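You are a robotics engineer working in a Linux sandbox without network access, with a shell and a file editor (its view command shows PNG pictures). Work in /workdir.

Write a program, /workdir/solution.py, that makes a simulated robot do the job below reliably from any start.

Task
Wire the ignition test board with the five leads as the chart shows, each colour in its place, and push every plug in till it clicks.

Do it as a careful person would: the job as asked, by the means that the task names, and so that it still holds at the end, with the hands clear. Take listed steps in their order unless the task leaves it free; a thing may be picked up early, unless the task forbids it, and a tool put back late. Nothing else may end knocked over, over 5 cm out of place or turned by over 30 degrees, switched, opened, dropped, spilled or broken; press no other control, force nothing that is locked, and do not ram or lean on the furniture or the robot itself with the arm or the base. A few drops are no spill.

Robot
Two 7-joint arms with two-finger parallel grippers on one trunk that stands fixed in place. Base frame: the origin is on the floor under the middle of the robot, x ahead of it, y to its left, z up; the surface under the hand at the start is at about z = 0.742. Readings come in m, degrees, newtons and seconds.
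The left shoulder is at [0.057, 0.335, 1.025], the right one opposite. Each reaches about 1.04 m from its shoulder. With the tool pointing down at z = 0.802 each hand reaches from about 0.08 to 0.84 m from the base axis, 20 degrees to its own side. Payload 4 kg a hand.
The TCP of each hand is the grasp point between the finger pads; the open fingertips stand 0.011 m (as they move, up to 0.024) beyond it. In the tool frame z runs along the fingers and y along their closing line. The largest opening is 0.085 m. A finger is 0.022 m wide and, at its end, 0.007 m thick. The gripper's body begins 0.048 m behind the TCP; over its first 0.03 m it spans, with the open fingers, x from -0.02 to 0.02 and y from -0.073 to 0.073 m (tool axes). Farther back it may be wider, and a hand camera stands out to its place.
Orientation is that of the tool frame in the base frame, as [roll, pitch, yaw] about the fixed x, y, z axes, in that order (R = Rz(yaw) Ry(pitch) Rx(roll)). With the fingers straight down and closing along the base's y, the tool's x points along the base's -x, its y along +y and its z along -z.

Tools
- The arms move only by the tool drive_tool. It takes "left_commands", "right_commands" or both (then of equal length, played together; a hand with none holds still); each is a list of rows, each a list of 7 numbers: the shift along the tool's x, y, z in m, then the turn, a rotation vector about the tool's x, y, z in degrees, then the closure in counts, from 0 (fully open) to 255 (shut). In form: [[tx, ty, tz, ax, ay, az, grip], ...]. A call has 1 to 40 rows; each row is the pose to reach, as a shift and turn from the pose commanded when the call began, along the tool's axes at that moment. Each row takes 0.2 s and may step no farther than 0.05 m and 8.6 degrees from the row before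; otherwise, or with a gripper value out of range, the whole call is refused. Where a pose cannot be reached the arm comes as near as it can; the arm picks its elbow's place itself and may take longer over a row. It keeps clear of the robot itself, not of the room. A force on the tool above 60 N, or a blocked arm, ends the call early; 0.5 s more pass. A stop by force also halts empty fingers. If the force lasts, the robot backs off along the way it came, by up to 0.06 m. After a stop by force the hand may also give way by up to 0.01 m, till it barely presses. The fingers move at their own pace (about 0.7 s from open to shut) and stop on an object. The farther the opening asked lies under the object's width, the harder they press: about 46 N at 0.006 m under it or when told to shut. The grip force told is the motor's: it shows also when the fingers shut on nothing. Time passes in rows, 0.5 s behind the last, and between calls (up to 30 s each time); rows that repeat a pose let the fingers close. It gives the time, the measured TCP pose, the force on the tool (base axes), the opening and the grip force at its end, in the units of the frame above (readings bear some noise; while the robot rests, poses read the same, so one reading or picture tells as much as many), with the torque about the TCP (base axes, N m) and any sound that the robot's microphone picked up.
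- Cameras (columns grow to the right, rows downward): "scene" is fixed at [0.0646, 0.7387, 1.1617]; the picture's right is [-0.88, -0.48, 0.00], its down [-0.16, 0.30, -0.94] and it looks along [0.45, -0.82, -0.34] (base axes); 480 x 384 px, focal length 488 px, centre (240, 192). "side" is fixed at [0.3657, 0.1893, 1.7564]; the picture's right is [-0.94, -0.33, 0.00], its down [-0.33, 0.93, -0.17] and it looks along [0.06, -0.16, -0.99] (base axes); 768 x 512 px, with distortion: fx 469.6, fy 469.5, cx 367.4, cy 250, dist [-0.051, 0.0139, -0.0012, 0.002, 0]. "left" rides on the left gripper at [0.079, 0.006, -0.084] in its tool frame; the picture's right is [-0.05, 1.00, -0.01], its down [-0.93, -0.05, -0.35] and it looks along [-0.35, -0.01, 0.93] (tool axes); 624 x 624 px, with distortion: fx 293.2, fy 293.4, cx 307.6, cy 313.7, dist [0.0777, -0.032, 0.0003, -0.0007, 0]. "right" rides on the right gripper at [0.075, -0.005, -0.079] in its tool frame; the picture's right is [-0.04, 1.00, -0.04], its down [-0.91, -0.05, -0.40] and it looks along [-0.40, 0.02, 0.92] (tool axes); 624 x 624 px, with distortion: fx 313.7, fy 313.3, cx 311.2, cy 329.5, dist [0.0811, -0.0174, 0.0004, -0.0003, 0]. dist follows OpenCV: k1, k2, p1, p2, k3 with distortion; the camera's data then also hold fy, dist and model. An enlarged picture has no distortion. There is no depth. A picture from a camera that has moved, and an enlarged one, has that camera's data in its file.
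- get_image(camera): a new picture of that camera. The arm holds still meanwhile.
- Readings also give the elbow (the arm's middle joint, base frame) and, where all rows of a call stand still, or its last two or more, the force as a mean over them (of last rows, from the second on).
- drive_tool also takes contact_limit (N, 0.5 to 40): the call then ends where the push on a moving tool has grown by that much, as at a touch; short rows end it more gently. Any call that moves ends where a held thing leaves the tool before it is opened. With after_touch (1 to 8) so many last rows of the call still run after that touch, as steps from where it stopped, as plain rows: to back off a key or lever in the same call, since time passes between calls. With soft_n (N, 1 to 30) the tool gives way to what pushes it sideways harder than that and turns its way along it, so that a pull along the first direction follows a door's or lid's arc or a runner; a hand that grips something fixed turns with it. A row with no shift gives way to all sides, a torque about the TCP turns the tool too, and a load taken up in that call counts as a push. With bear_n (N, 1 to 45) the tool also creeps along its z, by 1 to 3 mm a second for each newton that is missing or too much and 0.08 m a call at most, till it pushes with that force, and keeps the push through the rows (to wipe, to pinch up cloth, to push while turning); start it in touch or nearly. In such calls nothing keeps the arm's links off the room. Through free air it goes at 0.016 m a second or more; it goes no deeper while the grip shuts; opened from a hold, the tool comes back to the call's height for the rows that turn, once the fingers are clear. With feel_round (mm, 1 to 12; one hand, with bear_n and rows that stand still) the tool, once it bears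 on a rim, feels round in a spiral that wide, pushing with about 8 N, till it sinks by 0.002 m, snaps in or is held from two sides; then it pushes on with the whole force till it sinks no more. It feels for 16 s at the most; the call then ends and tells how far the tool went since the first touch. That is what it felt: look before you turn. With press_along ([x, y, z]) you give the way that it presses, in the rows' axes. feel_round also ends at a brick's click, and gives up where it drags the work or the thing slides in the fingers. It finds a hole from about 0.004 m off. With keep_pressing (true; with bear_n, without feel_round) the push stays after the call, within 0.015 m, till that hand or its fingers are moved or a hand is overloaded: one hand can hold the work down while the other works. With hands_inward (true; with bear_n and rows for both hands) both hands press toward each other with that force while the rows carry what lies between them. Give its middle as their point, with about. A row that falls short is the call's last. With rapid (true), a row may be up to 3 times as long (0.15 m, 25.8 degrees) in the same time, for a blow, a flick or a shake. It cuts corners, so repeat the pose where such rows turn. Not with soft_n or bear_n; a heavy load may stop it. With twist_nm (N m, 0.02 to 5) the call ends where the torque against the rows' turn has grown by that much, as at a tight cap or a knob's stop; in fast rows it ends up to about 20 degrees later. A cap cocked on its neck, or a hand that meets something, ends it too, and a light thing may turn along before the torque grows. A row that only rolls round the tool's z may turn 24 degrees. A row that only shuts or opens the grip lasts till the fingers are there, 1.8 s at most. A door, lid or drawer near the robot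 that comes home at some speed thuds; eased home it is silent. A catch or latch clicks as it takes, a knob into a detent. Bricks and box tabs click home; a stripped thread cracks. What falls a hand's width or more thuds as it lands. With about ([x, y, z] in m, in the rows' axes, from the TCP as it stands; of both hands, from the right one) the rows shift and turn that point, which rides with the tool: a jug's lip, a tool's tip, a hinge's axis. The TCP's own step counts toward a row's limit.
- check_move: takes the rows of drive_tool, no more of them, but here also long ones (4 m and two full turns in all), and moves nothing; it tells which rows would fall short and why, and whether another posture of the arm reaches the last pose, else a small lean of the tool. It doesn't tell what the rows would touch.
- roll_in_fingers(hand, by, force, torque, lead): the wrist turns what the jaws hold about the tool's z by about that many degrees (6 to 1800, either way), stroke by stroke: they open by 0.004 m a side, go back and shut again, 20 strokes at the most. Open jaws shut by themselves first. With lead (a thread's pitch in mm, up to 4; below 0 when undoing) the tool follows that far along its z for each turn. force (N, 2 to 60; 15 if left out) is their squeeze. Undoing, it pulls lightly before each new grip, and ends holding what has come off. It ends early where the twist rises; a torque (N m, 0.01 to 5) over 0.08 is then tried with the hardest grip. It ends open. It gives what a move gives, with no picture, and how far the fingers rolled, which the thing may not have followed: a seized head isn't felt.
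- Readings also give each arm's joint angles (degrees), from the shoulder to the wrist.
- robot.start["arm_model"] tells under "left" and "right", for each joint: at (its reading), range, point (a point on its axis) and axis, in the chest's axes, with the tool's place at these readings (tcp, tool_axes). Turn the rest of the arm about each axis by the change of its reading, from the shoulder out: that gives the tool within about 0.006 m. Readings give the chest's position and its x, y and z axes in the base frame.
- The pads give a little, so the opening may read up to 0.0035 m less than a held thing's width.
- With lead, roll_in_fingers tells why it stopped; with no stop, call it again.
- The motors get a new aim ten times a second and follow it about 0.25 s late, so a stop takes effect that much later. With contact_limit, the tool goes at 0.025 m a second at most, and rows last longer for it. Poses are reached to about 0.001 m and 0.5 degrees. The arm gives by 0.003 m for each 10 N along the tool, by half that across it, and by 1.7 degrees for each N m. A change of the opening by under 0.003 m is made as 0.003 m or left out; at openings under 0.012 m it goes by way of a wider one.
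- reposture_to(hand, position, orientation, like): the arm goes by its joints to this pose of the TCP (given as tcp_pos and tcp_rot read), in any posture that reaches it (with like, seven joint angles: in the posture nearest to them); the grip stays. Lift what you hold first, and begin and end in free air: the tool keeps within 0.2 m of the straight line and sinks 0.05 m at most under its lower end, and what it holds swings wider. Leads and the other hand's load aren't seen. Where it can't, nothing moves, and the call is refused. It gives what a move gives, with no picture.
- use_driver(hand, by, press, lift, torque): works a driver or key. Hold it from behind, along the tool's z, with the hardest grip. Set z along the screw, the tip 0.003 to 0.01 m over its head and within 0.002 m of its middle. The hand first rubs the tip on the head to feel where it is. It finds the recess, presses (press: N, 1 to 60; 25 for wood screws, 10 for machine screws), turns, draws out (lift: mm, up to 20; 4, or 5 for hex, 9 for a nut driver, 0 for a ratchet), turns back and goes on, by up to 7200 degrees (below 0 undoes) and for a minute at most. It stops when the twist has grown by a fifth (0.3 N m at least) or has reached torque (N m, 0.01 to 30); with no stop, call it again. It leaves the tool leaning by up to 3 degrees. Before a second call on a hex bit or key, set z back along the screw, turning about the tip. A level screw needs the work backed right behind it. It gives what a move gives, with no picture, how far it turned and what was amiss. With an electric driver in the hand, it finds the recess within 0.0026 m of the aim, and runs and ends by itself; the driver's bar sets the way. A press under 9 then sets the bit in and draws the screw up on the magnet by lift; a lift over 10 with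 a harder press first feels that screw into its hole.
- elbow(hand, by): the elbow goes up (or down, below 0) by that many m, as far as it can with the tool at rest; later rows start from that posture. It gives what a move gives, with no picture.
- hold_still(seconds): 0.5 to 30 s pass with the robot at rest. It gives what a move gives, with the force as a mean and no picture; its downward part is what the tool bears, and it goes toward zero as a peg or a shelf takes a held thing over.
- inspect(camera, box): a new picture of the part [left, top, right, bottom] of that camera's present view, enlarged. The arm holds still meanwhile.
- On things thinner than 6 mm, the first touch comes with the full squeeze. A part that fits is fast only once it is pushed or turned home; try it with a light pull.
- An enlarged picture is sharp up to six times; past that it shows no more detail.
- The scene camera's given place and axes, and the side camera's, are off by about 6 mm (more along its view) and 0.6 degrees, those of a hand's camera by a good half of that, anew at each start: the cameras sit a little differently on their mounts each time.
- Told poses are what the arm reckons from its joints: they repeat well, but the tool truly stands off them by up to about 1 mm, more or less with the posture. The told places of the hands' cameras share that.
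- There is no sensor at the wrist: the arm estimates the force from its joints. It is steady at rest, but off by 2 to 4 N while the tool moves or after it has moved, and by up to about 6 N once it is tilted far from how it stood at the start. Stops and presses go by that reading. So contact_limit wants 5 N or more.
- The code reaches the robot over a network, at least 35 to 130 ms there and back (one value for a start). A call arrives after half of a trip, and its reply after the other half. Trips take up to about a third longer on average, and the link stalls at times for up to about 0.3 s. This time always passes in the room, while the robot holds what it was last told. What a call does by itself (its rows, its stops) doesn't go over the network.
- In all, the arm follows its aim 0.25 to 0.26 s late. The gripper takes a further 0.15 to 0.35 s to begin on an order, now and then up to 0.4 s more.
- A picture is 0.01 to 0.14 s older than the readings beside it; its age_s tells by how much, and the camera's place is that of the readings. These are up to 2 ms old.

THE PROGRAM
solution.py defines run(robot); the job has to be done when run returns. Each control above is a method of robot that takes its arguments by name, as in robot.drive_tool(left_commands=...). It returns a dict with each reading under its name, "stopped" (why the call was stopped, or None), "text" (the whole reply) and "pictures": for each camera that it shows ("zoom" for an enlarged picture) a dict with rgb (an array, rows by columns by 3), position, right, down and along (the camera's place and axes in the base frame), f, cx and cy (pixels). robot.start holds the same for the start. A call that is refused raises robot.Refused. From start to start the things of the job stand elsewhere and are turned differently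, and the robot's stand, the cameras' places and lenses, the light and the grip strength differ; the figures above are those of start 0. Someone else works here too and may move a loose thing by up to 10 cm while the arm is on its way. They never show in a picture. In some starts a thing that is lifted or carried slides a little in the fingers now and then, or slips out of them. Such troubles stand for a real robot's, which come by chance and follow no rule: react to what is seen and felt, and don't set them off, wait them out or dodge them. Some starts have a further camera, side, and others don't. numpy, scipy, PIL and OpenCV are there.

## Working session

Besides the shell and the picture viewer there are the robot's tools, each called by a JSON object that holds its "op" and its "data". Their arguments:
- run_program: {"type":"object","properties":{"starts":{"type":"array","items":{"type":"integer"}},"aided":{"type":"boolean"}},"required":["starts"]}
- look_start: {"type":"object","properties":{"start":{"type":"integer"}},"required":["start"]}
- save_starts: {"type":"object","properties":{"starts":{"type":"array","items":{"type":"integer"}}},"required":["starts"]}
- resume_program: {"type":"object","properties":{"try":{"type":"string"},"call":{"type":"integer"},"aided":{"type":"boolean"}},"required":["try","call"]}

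Start 0 reads:
time: 0.0
left_tcp_pos: [0.4704, 0.272, 1.0659]
left_tcp_rot: [-179.9, 0.1, -179.9]
left_contact_force: [0.0, 0.0, 0.0]
left_torque: [0.0, 0.0, 0.0]
left_width: 0.0851
left_grasp_force: 0.1
left_joint angles: [-33.1, 25.3, -62.6, 84.5, 22.4, 83.6, 150.3]
left_elbow: [0.2008, 0.4331, 1.4081]
right_tcp_pos: [0.4378, -0.1405, 1.0439]
right_tcp_rot: [179.9, 0.0, -179.9]
right_contact_force: [0.0, 0.0, 0.0]
right_torque: [0.0, 0.0, 0.0]
right_width: 0.0851
right_grasp_force: 0.0
right_joint angles: [-0.8, 20.4, -38.7, 86.7, 12.9, 77.4, 141.2]
right_elbow: [0.203, -0.3392, 1.4211]
chest position: [0.0001, -0.0, 1.0248]
chest axes: [[1.0, 0.0004, 0.0], [-0.0004, 1.0, 0.0], [0.0, 0.0, 1.0]]
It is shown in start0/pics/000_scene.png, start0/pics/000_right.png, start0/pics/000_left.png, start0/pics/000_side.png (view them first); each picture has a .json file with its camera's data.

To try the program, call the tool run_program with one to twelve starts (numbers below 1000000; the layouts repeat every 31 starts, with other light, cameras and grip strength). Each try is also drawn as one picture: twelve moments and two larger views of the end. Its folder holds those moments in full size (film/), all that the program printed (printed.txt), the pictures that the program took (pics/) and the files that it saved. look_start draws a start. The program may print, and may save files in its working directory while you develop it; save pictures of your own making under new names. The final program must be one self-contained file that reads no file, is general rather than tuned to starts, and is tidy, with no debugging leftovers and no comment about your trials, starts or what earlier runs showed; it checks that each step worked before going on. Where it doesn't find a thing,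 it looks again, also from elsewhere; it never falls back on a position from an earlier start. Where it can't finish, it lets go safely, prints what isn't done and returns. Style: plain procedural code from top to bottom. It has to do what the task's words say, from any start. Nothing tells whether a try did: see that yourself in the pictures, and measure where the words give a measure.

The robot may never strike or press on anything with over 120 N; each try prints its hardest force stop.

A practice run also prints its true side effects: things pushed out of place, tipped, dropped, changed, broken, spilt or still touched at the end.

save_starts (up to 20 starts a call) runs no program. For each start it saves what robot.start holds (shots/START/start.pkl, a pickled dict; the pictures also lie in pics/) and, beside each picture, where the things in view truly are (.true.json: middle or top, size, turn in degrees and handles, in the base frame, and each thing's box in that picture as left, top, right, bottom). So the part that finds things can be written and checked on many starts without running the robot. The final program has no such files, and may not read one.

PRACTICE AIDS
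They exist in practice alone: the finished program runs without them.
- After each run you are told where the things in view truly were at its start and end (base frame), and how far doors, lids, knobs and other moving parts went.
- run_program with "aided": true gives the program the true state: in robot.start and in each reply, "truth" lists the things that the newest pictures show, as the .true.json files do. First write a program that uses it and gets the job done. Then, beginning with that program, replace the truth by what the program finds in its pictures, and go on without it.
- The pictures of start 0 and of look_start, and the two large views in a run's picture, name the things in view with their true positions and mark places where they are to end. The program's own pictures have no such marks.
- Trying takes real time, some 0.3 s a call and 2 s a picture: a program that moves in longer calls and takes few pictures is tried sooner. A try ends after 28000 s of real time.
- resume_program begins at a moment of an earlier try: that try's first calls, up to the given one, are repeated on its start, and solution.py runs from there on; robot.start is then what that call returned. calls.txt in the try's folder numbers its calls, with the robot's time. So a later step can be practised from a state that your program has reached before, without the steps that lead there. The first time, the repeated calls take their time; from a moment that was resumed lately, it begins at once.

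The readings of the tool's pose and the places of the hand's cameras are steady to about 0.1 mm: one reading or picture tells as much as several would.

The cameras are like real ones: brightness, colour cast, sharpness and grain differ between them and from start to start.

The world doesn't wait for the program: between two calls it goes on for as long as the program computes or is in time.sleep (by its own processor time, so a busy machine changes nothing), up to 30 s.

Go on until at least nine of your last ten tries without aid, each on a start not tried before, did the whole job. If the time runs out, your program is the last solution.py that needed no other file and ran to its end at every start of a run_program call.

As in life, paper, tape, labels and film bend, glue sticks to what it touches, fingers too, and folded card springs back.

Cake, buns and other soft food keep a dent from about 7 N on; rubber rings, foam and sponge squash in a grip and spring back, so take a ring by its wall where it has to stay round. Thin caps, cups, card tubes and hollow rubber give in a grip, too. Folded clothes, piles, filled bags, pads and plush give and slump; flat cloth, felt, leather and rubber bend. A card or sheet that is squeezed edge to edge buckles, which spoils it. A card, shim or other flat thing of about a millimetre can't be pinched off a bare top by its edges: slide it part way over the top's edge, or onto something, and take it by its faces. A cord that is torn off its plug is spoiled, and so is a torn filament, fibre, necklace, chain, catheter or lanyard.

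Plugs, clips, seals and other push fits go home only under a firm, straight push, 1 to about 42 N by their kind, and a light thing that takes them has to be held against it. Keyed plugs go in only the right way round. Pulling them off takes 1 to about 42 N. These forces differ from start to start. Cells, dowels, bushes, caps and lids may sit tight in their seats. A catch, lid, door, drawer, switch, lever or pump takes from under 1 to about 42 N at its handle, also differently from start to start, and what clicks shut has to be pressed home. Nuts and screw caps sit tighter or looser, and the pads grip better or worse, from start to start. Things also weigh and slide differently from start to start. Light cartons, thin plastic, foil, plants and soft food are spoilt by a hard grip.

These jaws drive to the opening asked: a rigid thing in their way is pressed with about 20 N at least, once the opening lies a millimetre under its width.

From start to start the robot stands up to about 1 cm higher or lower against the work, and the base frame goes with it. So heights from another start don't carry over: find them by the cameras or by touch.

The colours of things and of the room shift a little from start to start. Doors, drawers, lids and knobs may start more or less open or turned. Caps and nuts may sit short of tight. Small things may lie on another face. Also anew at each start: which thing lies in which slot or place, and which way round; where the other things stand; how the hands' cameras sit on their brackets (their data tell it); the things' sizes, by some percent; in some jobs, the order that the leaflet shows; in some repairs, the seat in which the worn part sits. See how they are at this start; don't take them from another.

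```bash
cd /workdir; ls -laR . | head -50; cat start0/pics/*.json; nproc; free -g; python3 -c "import cv2, scipy, numpy; print(cv2.__version__, scipy.__version__, numpy.__version__)"
```

```text
.:
total 16
drwxr-xr-x  4 agent agent 4096 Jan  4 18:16 .
drwxr-xr-x 22 root  root  4096 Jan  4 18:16 ..
drwxr-xr-x  2 agent agent 4096 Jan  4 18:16 pics
drwxr-xr-x  3 agent agent 4096 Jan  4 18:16 start0

./pics:
total 8
drwxr-xr-x 2 agent agent 4096 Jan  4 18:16 .
drwxr-xr-x 4 agent agent 4096 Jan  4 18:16 ..

./start0:
total 12
drwxr-xr-x 3 agent agent 4096 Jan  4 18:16 .
drwxr-xr-x 4 agent agent 4096 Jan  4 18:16 ..
drwxr-xr-x 2 agent agent 4096 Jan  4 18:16 pics

./start0/pics:
total 2036
drwxr-xr-x 2 agent agent   4096 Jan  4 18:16 .
drwxr-xr-x 3 agent agent   4096 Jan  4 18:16 ..
-rw-r--r-- 1 agent agent    275 Jan  1  1970 000_left.json
-rw-r--r-- 1 agent agent 582800 Jan  1  1970 000_left.png
-rw-r--r-- 1 agent agent    276 Jan  1  1970 000_right.json
-rw-r--r-- 1 agent agent 575790 Jan  1  1970 000_right.png
-rw-r--r-- 1 agent agent    197 Jan  1  1970 000_scene.json
-rw-r--r-- 1 agent agent 322028 Jan  1  1970 000_scene.png
-rw-r--r-- 1 agent agent    274 Jan  1  1970 000_side.json
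-rw-r--r-- 1 agent agent 571340 Jan  1  1970 000_side.png
{"position": [0.3914, 0.278, 1.1502], "right": [0.0474, 0.9989, 0.0062], "down": [0.9334, -0.0465, 0.3556], "along": [0.3555, -0.011, -0.9346], "f": 293.2, "cx": 307.6, "cy": 313.7, "fy": 293.4, "dist": [0.0777, -0.032, 0.0003, -0.0007, 0], "model": "radial", "age_s": 0.025}{"position": [0.362, -0.1448, 1.1236], "right": [0.0401, 0.9982, 0.0453], "down": [0.9151, -0.0548, 0.3992], "along": [0.401, 0.0255, -0.9158], "f": 313.7, "cx": 311.2, "cy": 329.5, "fy": 313.3, "dist": [0.0811, -0.0174, 0.0004, -0.0003, 0], "model": "radial", "age_s": 0.041}{"position": [0.0646, 0.7387, 1.1617], "right": [-0.8762, -0.4819, 0.0], "down": [-0.1633, 0.297, -0.9408], "along": [0.4533, -0.8244, -0.339], "f": 487.8, "cx": 240.0, "cy": 192.0, "age_s": 0.048}{"position": [0.3657, 0.1893, 1.7564], "right": [-0.9438, -0.3306, 0.0], "down": [-0.3258, 0.93, -0.1704], "along": [0.0563, -0.1608, -0.9854], "f": 469.6, "cx": 367.4, "cy": 250.0, "fy": 469.5, "dist": [-0.051, 0.0139, -0.0012, 0.002, 0], "model": "radial", "age_s": 0.043}2
               total        used        free      shared  buff/cache   available
Mem:               3           0           3           0           0           3
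Swap:              0           0           0
4.12.0 1.16.1 2.3.5
```

View /workdir/start0/pics/000_scene.png

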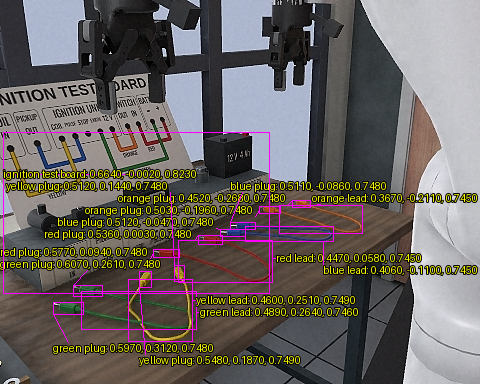

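View /workdir/start0/pics/000_right.png

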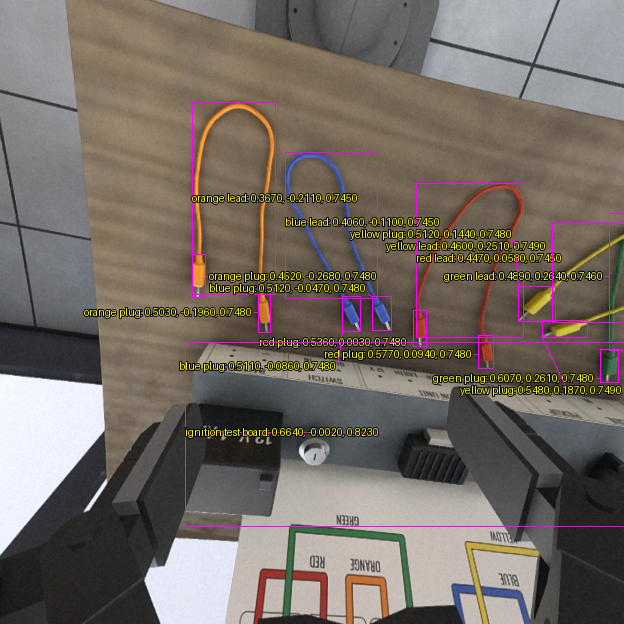

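View /workdir/start0/pics/000_left.png

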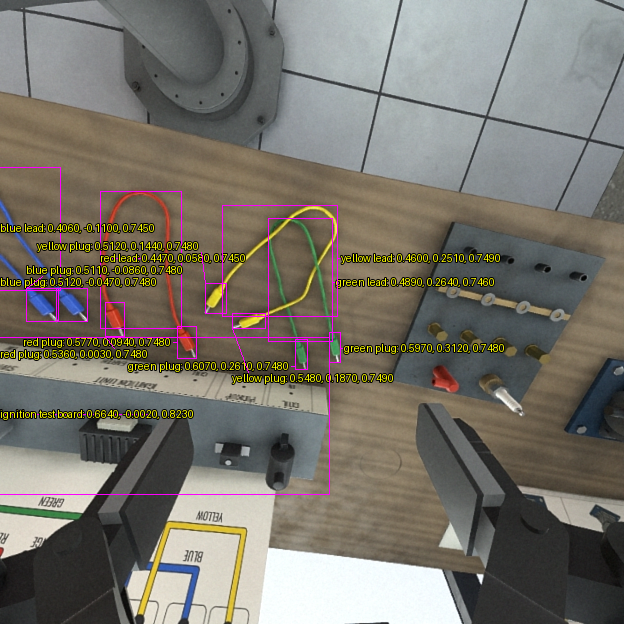

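View /workdir/start0/pics/000_side.png

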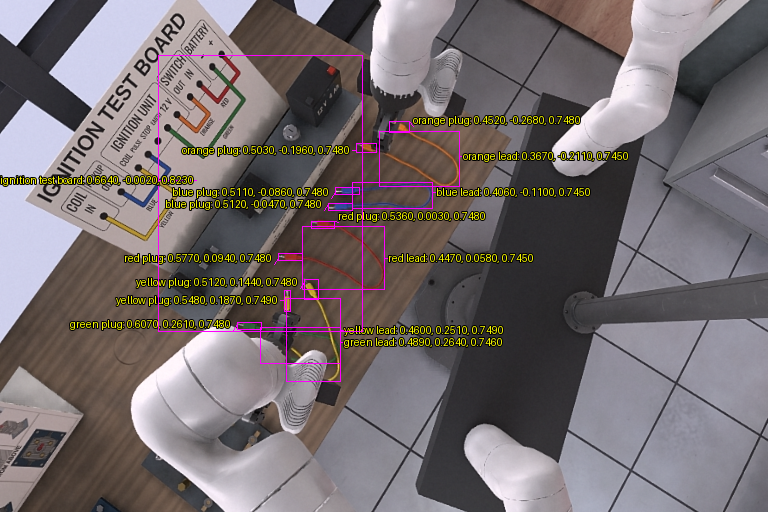

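{"op": "save_starts", "data": {"starts": [0,1,2,3,4,5,6,7,8,9,10,11,12,13,14,15]}}

```text
shots/0: start.pkl, pics/000_scene.true.json, pics/000_right.true.json, pics/000_left.true.json, pics/000_side.true.json
shots/1: start.pkl, pics/000_scene.true.json, pics/000_right.true.json, pics/000_left.true.json, pics/000_side.true.json
shots/2: start.pkl, pics/000_scene.true.json, pics/000_right.true.json, pics/000_left.true.json, pics/000_side.true.json
shots/3: start.pkl, pics/000_scene.true.json, pics/000_right.true.json, pics/000_left.true.json, pics/000_side.true.json
shots/4: start.pkl, pics/000_scene.true.json, pics/000_right.true.json, pics/000_left.true.json, pics/000_side.true.json
shots/5: start.pkl, pics/000_scene.true.json, pics/000_right.true.json, pics/000_left.true.json, pics/000_side.true.json
shots/6: start.pkl, pics/000_scene.true.json, pics/000_right.true.json, pics/000_left.true.json, pics/000_side.true.json
shots/7: start.pkl, pics/000_scene.true.json, pics/000_right.true.json, pics/000_left.true.json, pics/000_side.true.json
shots/8: start.pkl, pics/000_scene.true.json, pics/000_right.true.json, pics/000_left.true.json, pics/000_side.true.json
shots/9: start.pkl, pics/000_scene.true.json, pics/000_right.true.json, pics/000_left.true.json, pics/000_side.true.json
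shots/10: start.pkl, pics/000_scene.true.json, pics/000_right.true.json, pics/000_left.true.json, pics/000_side.true.json
shots/11: start.pkl, pics/000_scene.true.json, pics/000_right.true.json, pics/000_left.true.json, pics/000_side.true.json
shots/12: start.pkl, pics/000_scene.true.json, pics/000_right.true.json, pics/000_left.true.json, pics/000_side.true.json
shots/13: start.pkl, pics/000_scene.true.json, pics/000_right.true.json, pics/000_left.true.json, pics/000_side.true.json
shots/14: start.pkl, pics/000_scene.true.json, pics/000_right.true.json, pics/000_left.true.json, pics/000_side.true.json
shots/15: start.pkl, pics/000_scene.true.json, pics/000_right.true.json, pics/000_left.true.json, pics/000_side.true.json
```

```bash
cd /workdir; ls -R shots | head -40; cat shots/0/pics/*right.true.json
```

```text
shots:
0
1
10
11
12
13
14
15
2
3
4
5
6
7
8
9

shots/0:
pics
start.pkl

shots/0/pics:
000_left.json
000_left.png
000_left.true.json
000_right.json
000_right.png
000_right.true.json
000_scene.json
000_scene.png
000_scene.true.json
000_side.json
000_side.png
000_side.true.json

shots/1:
pics
start.pkl

{"time_s": 0.0, "things": [{"name": "red lead", "centre": [0.447, 0.058, 0.745], "corners": [[0.383, 0.097, 0.744], [0.38, 0.052, 0.744], [0.513, 0.0, 0.748], [0.554, 0.088, 0.748]], "top_z": 0.748, "box": [416, 183, 523, 337]}, {"name": "red plug", "centre": [0.577, 0.094, 0.748], "size": [0.012, 0.012, 0.051], "yaw": -74.0, "tilt": 90, "foot_top_z": [0.742, 0.754], "box": [478, 335, 493, 368]}, {"name": "red plug", "centre": [0.536, 0.003, 0.748], "size": [0.012, 0.012, 0.051], "yaw": -82.0, "tilt": 90, "foot_top_z": [0.742, 0.754], "box": [413, 310, 426, 346]}, {"name": "orange lead", "centre": [0.367, -0.211, 0.745], "corners": [[0.305, -0.172, 0.744], [0.299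, -0.223, 0.744], [0.429, -0.263, 0.748], [0.479, -0.197, 0.748]], "top_z": 0.748, "box": [192, 102, 275, 294]}, {"name": "orange plug", "centre": [0.503, -0.196, 0.748], "size": [0.012, 0.012, 0.051], "yaw": -88.0, "tilt": 90, "foot_top_z": [0.742, 0.754], "box": [258, 294, 270, 332]}, {"name": "orange plug", "centre": [0.452, -0.268, 0.748], "size": [0.012, 0.012, 0.051], "yaw": -102.0, "tilt": 90, "foot_top_z": [0.742, 0.754], "box": [192, 254, 205, 297]}, {"name": "green lead", "centre": [0.489, 0.264, 0.746], "corners": [[0.414, 0.266, 0.746], [0.42, 0.234, 0.744], [0.584, 0.256, 0.748], [0.573, 0.308, 0.748]], "top_z": 0.749, "box": [609, 213, 645, 350]}, {"name": "green plug", "centre": [0.597, 0.312, 0.748], "size": [0.012, 0.012, 0.051], "yaw": -79.0, "tilt": 90, "foot_top_z": [0.742, 0.754]}, {"name": "green plug", "centre": [0.607, 0.261, 0.748], "size": [0.012, 0.012, 0.051], "yaw": -78.0, "tilt": 90, "foot_top_z": [0.742, 0.754], "box": [600, 349, 618, 382]}, {"name": "blue lead", "centre": [0.406, -0.11, 0.745], "corners": [[0.336, -0.116, 0.744], [0.347, -0.155, 0.744], [0.489, -0.095, 0.748], [0.491, -0.057, 0.748]], "top_z": 0.748, "box": [285, 152, 377, 298]}, {"name": "blue plug", "centre": [0.512, -0.047, 0.748], "size": [0.012, 0.012, 0.051], "yaw": -65.0, "tilt": 90, "foot_top_z": [0.742, 0.754], "box": [372, 296, 391, 330]}, {"name": "blue plug", "centre": [0.511, -0.086, 0.748], "size": [0.012, 0.012, 0.051], "yaw": -66.0, "tilt": 90, "foot_top_z": [0.742, 0.754], "box": [342, 296, 360, 331]}, {"name": "yellow lead", "centre": [0.46, 0.251, 0.749], "corners": [[0.397, 0.289, 0.754], [0.493, 0.158, 0.748], [0.54, 0.209, 0.749], [0.424, 0.315, 0.754]], "top_z": 0.755, "box": [552, 223, 645, 322]}, {"name": "yellow plug", "centre": [0.548, 0.187, 0.749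], "size": [0.012, 0.012, 0.051], "yaw": -160.0, "tilt": 89, "foot_top_z": [0.742, 0.755], "box": [542, 320, 587, 337]}, {"name": "yellow plug", "centre": [0.512, 0.144, 0.748], "size": [0.012, 0.012, 0.051], "yaw": -128.0, "tilt": 90, "foot_top_z": [0.742, 0.754], "box": [518, 286, 555, 321]}, {"name": "ignition test board", "centre": [0.664, -0.002, 0.823], "size": [0.585, 0.121, 0.16], "yaw": -103.0, "tilt": 0, "foot_top_z": [0.742, 0.903], "box": [185, 342, 648, 526]}]}
```

```bash
cd /workdir; mkdir -p v; cat > mont.py <<'E'
import sys, cv2, numpy as np
def mont(files, out, cols=3, scale=1.0):
    ims=[cv2.imread(f) if isinstance(f,str) else f for f in files]
    ims=[cv2.resize(i,None,fx=scale,fy=scale,interpolation=cv2.INTER_AREA if scale<1 else cv2.INTER_CUBIC) for i in ims if i is not None]
    h=max(i.shape[0] for i in ims); w=max(i.shape[1] for i in ims)
    rows=(len(ims)+cols-1)//cols
    M=np.zeros((rows*h,cols*w,3),np.uint8)
    for k,i in enumerate(ims):
        r,c=divmod(k,cols); M[r*h:r*h+i.shape[0],c*w:c*w+i.shape[1]]=i
    cv2.imwrite(out,M)
if __name__=='__main__':
    mont(sys.argv[4:],sys.argv[1],int(sys.argv[2]),float(sys.argv[3]))
E
python3 mont.py v/a.png 4 1 shots/{0,1,2,3,4,5,6,7,8,9,10,11}/pics/000_scene.png
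python3 mont.py v/b.png 3 1 shots/{0,1,2}/pics/000_right.png shots/{0,1,2}/pics/000_left.png
python3 mont.py v/c.png 3 0.85 shots/{0,1,2,3,4,5,6,7,8}/pics/000_side.png
python3 - <<'E'
import pickle,json
s=pickle.load(open('shots/0/start.pkl','rb'))
for k,v in s.items():
    if k!='pictures': print(k,v)
for k,v in s['pictures'].items(): print(k,{a:b for a,b in v.items() if a!='rgb'})
for i in range(16):
    s=pickle.load(open(f'shots/{i}/start.pkl','rb'))
    th={}
    for c in ['scene','left','right','side']:
        for t in json.load(open(f'shots/{i}/pics/000_{c}.true.json'))['things']:
            th[(t['name'],tuple(t.get('centre',[0])))]=t
    print(i,s['left_tcp_pos'],s['right_tcp_pos'],list(s['pictures']), s['pictures']['scene']['position'])
    for k,t in sorted(th.items()):
        if 'lead' not in k[0] and 'plug' not in k[0]: print('   ',{a:b for a,b in t.items() if a!='box'})
E
```

```text
stopped None
text time: 0.0
left_tcp_pos: [0.4704, 0.272, 1.0659]
left_tcp_rot: [-179.9, 0.1, -179.9]
left_contact_force: [0.0, 0.0, 0.0]
left_torque: [0.0, 0.0, 0.0]
left_width: 0.0851
left_grasp_force: 0.1
left_joint angles: [-33.1, 25.3, -62.6, 84.5, 22.4, 83.6, 150.3]
left_elbow: [0.2008, 0.4331, 1.4081]
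right_tcp_pos: [0.4378, -0.1405, 1.0439]
right_tcp_rot: [179.9, 0.0, -179.9]
right_contact_force: [0.0, 0.0, 0.0]
right_torque: [0.0, 0.0, 0.0]
right_width: 0.0851
right_grasp_force: 0.0
right_joint angles: [-0.8, 20.4, -38.7, 86.7, 12.9, 77.4, 141.2]
right_elbow: [0.203, -0.3392, 1.4211]
chest position: [0.0001, -0.0, 1.0248]
chest axes: [[1.0, 0.0004, 0.0], [-0.0004, 1.0, 0.0], [0.0, 0.0, 1.0]]
time 0.0
left_tcp_pos [0.4704, 0.272, 1.0659]
left_tcp_rot [-179.9, 0.1, -179.9]
left_contact_force [0.0, 0.0, 0.0]
left_torque [0.0, 0.0, 0.0]
left_width 0.0851
left_grasp_force 0.1
left_joint angles [-33.1, 25.3, -62.6, 84.5, 22.4, 83.6, 150.3]
left_elbow [0.2008, 0.4331, 1.4081]
right_tcp_pos [0.4378, -0.1405, 1.0439]
right_tcp_rot [179.9, 0.0, -179.9]
right_contact_force [0.0, 0.0, 0.0]
right_torque [0.0, 0.0, 0.0]
right_width 0.0851
right_grasp_force 0.0
right_joint angles [-0.8, 20.4, -38.7, 86.7, 12.9, 77.4, 141.2]
right_elbow [0.203, -0.3392, 1.4211]
chest position [0.0001, -0.0, 1.0248]
chest axes [[1.0, 0.0004, 0.0], [-0.0004, 1.0, 0.0], [0.0, 0.0, 1.0]]
arm_model {'left': {'at': [-33.07, 25.3, -62.59, 84.53, 22.37, 83.6, 150.28], 'range': [[-175.0, 175.0], [-126.0, 126.0], [-175.0, 175.0], [2.0, 145.0], [-175.0, 175.0], [-117.0, 117.0], [-175.0, 175.0]], 'point': [[0.06, 0.33, -0.1284], [0.0571, 0.3345, 0.0], [0.1289, 0.3889, 0.1902], [0.2016, 0.4327, 0.3828], [0.3789, 0.3249, 0.3624], [0.4703, 0.2726, 0.3508], [0.4704, 0.2721, 0.1833]], 'axis': [[0.0, 0.0, -1.0], [-0.5457, 0.838, 0.0], [0.3582, 0.2332, 0.904], [0.4213, 0.8237, -0.3794], [0.8635, -0.4922, -0.1096], [0.4951, 0.8688, -0.0013], [0.0009, -0.002, -1.0]], 'slides': [False, False, False, False, False, False, False], 'tcp': [0.4705, 0.2718, 0.0413], 'tool_axes': [[-1.0, -0.0008, -0.0009], [-0.0008, 1.0, -0.002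], [0.0009, -0.002, -1.0]]}, 'right': {'at': [-0.85, 20.4, -38.67, 86.71, 12.86, 77.37, 141.18], 'range': [[-175.0, 175.0], [-126.0, 126.0], [-175.0, 175.0], [2.0, 145.0], [-175.0, 175.0], [-117.0, 117.0], [-175.0, 175.0]], 'point': [[0.06, -0.33, -0.1284], [0.0599, -0.3354, 0.0], [0.1332, -0.3428, 0.1972], [0.2028, -0.3389, 0.3958], [0.3575, -0.2061, 0.3517], [0.4379, -0.1411, 0.3287], [0.4378, -0.1408, 0.1612]], 'axis': [[0.0, 0.0, 1.0], [0.0148, 0.9999, 0.0], [-0.3486, 0.0051, -0.9373], [-0.5741, 0.7893, 0.2178], [-0.7597, -0.6127, 0.2179], [-0.6277, 0.7785, 0.0006], [-0.0003, -0.001, 1.0]], 'slides': [False, False, False, False, False, False, False], 'tcp': [0.4379, -0.1407, 0.0192], 'tool_axes': [[-1.0, -0.001, -0.0003], [-0.001, 1.0, 0.001], [0.0003, 0.001, -1.0]]}}
scene {'position': array([0.0646, 0.7387, 1.1617]), 'right': array([-0.8762, -0.4819,  0.    ]), 'down': array([-0.1633,  0.297 , -0.9408]), 'along': array([ 0.4533, -0.8244, -0.339 ]), 'f': 487.8, 'cx': 240.0, 'cy': 192.0, 'age_s': 0.048}
right {'position': array([ 0.362 , -0.1448,  1.1236]), 'right': array([0.0401, 0.9982, 0.0453]), 'down': array([ 0.9151, -0.0548,  0.3992]), 'along': array([ 0.401 ,  0.0255, -0.9158]), 'f': 313.7, 'cx': 311.2, 'cy': 329.5, 'fy': 313.3, 'dist': array([ 0.0811, -0.0174,  0.0004, -0.0003,  0.    ]), 'model': 'radial', 'age_s': 0.041}
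left {'position': array([0.3914, 0.278 , 1.1502]), 'right': array([0.0474, 0.9989, 0.0062]), 'down': array([ 0.9334, -0.0465,  0.3556]), 'along': array([ 0.3555, -0.011 , -0.9346]), 'f': 293.2, 'cx': 307.6, 'cy': 313.7, 'fy': 293.4, 'dist': array([ 0.0777, -0.032 ,  0.0003, -0.0007,  0.    ]), 'model': 'radial', 'age_s': 0.025}
side {'position': array([0.3657, 0.1893, 1.7564]), 'right': array([-0.9438, -0.3306,  0.    ]), 'down': array([-0.3258,  0.93  , -0.1704]), 'along': array([ 0.0563, -0.1608, -0.9854]), 'f': 469.6, 'cx': 367.4, 'cy': 250.0, 'fy': 469.5, 'dist': array([-0.051 ,  0.0139, -0.0012,  0.002 ,  0.    ]), 'model': 'radial', 'age_s': 0.043}
0 [0.4704, 0.272, 1.0659] [0.4378, -0.1405, 1.0439] ['scene', 'right', 'left', 'side'] [0.0646 0.7387 1.1617]
    {'name': 'ignition test board', 'centre': [0.664, -0.002, 0.823], 'size': [0.585, 0.121, 0.16], 'yaw': -103.0, 'tilt': 0, 'foot_top_z': [0.742, 0.903]}
1 [0.4101, 0.2091, 1.1142] [0.4275, -0.1689, 1.0674] ['scene', 'right', 'left', 'side'] [ 0.1581 -0.5728  1.3855]
    {'name': 'dowel sleeve', 'centre': [0.366, 0.472, 0.764], 'size': [0.011, 0.011, 0.015], 'yaw': -53.0, 'tilt': 0, 'foot_top_z': [0.756, 0.772]}
2 [0.4541, 0.0738, 1.0831] [0.5232, -0.4303, 1.0554] ['scene', 'right', 'left', 'side'] [ 0.153  -0.8659  1.1781]
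3 [0.4544, 0.0671, 1.1] [0.4385, -0.4479, 1.1096] ['scene', 'right', 'left', 'side'] [ 0.1826 -0.6232  1.5865]
4 [0.4032, 0.2208, 1.1042] [0.4422, -0.1258, 1.1057] ['scene', 'right', 'left', 'side'] [ 0.2134 -0.5927  1.412 ]
    {'name': 'dowel sleeve', 'centre': [0.38, 0.443, 0.763], 'size': [0.01, 0.01, 0.015], 'yaw': -69.0, 'tilt': 0, 'foot_top_z': [0.756, 0.77]}
5 [0.4908, 0.3901, 1.0373] [0.376, -0.0016, 1.1151] ['scene', 'right', 'left', 'side'] [ 0.2393 -0.4552  1.5138]
    {'name': 'dowel sleeve', 'centre': [0.429, 0.609, 0.765], 'size': [0.01, 0.01, 0.015], 'yaw': -40.0, 'tilt': 0, 'foot_top_z': [0.757, 0.772]}
6 [0.4366, 0.1442, 1.046] [0.4059, -0.2166, 1.0853] ['scene', 'right', 'left', 'side'] [0.2329 0.6902 1.138 ]
    {'name': 'dowel sleeve', 'centre': [0.509, 0.362, 0.752], 'size': [0.01, 0.01, 0.015], 'yaw': -22.0, 'tilt': 0, 'foot_top_z': [0.745, 0.76]}
7 [0.4898, 0.2361, 1.0233] [0.4917, -0.2314, 1.035] ['scene', 'right', 'left', 'side'] [ 0.2357 -0.632   1.4358]
    {'name': 'dowel sleeve', 'centre': [0.418, 0.423, 0.749], 'size': [0.011, 0.011, 0.016], 'yaw': -48.0, 'tilt': 0, 'foot_top_z': [0.742, 0.757]}
8 [0.4293, 0.1646, 1.0999] [0.4713, -0.2709, 1.0839] ['scene', 'right', 'left', 'side'] [0.1652 0.5815 1.4305]
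    {'name': 'ignition test board', 'centre': [0.617, -0.048, 0.826], 'size': [0.562, 0.116, 0.154], 'yaw': -97.0, 'tilt': 0, 'foot_top_z': [0.749, 0.903]}
9 [0.3753, 0.0273, 1.0305] [0.4148, -0.3521, 1.0853] ['scene', 'right', 'left', 'side'] [ 0.087  -0.9008  1.1961]
    {'name': 'dowel sleeve', 'centre': [0.442, 0.297, 0.753], 'size': [0.011, 0.011, 0.016], 'yaw': -85.0, 'tilt': 0, 'foot_top_z': [0.745, 0.761]}
10 [0.5113, 0.1835, 1.0259] [0.4912, -0.2318, 1.0396] ['scene', 'right', 'left', 'side'] [ 0.3395 -0.7793  1.3565]
    {'name': 'ignition test board', 'centre': [0.661, 0.008, 0.818], 'size': [0.62, 0.128, 0.17], 'yaw': -82.0, 'tilt': 0, 'foot_top_z': [0.733, 0.903]}
11 [0.4381, 0.1404, 1.105] [0.4256, -0.1745, 1.088] ['scene', 'right', 'left', 'side'] [0.1695 0.6499 1.374 ]
    {'name': 'ignition test board', 'centre': [0.627, -0.032, 0.821], 'size': [0.571, 0.118, 0.157], 'yaw': -102.0, 'tilt': 0, 'foot_top_z': [0.743, 0.9]}
12 [0.4951, 0.2236, 1.0108] [0.5168, -0.1681, 1.0206] ['scene', 'right', 'left', 'side'] [ 0.096  -0.7254  1.0705]
    {'name': 'ignition test board', 'centre': [0.639, -0.02, 0.814], 'size': [0.543, 0.112, 0.149], 'yaw': -98.0, 'tilt': 0, 'foot_top_z': [0.74, 0.888]}
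13 [0.5128, 0.1794, 1.0411] [0.4254, -0.1758, 1.101] ['scene', 'right', 'left', 'side'] [ 0.3579 -0.7746  1.7819]
    {'name': 'ignition test board', 'centre': [0.726, -0.027, 0.817], 'size': [0.543, 0.112, 0.149], 'yaw': -104.0, 'tilt': 0, 'foot_top_z': [0.742, 0.891]}
14 [0.4904, 0.2353, 1.0379] [0.4253, -0.1749, 1.1027] ['scene', 'right', 'left', 'side'] [0.0103 0.5873 1.17  ]
    {'name': 'dowel sleeve', 'centre': [0.454, 0.478, 0.766], 'size': [0.01, 0.01, 0.015], 'yaw': -77.0, 'tilt': 0, 'foot_top_z': [0.759, 0.774]}
15 [0.4234, 0.1792, 1.0969] [0.4923, -0.2292, 1.0226] ['scene', 'right', 'left', 'side'] [ 0.5663 -0.8584  1.092 ]
    {'name': 'ignition test board', 'centre': [0.734, 0.0, 0.807], 'size': [0.537, 0.111, 0.147], 'yaw': -78.0, 'tilt': 0, 'foot_top_z': [0.734, 0.881]}
```

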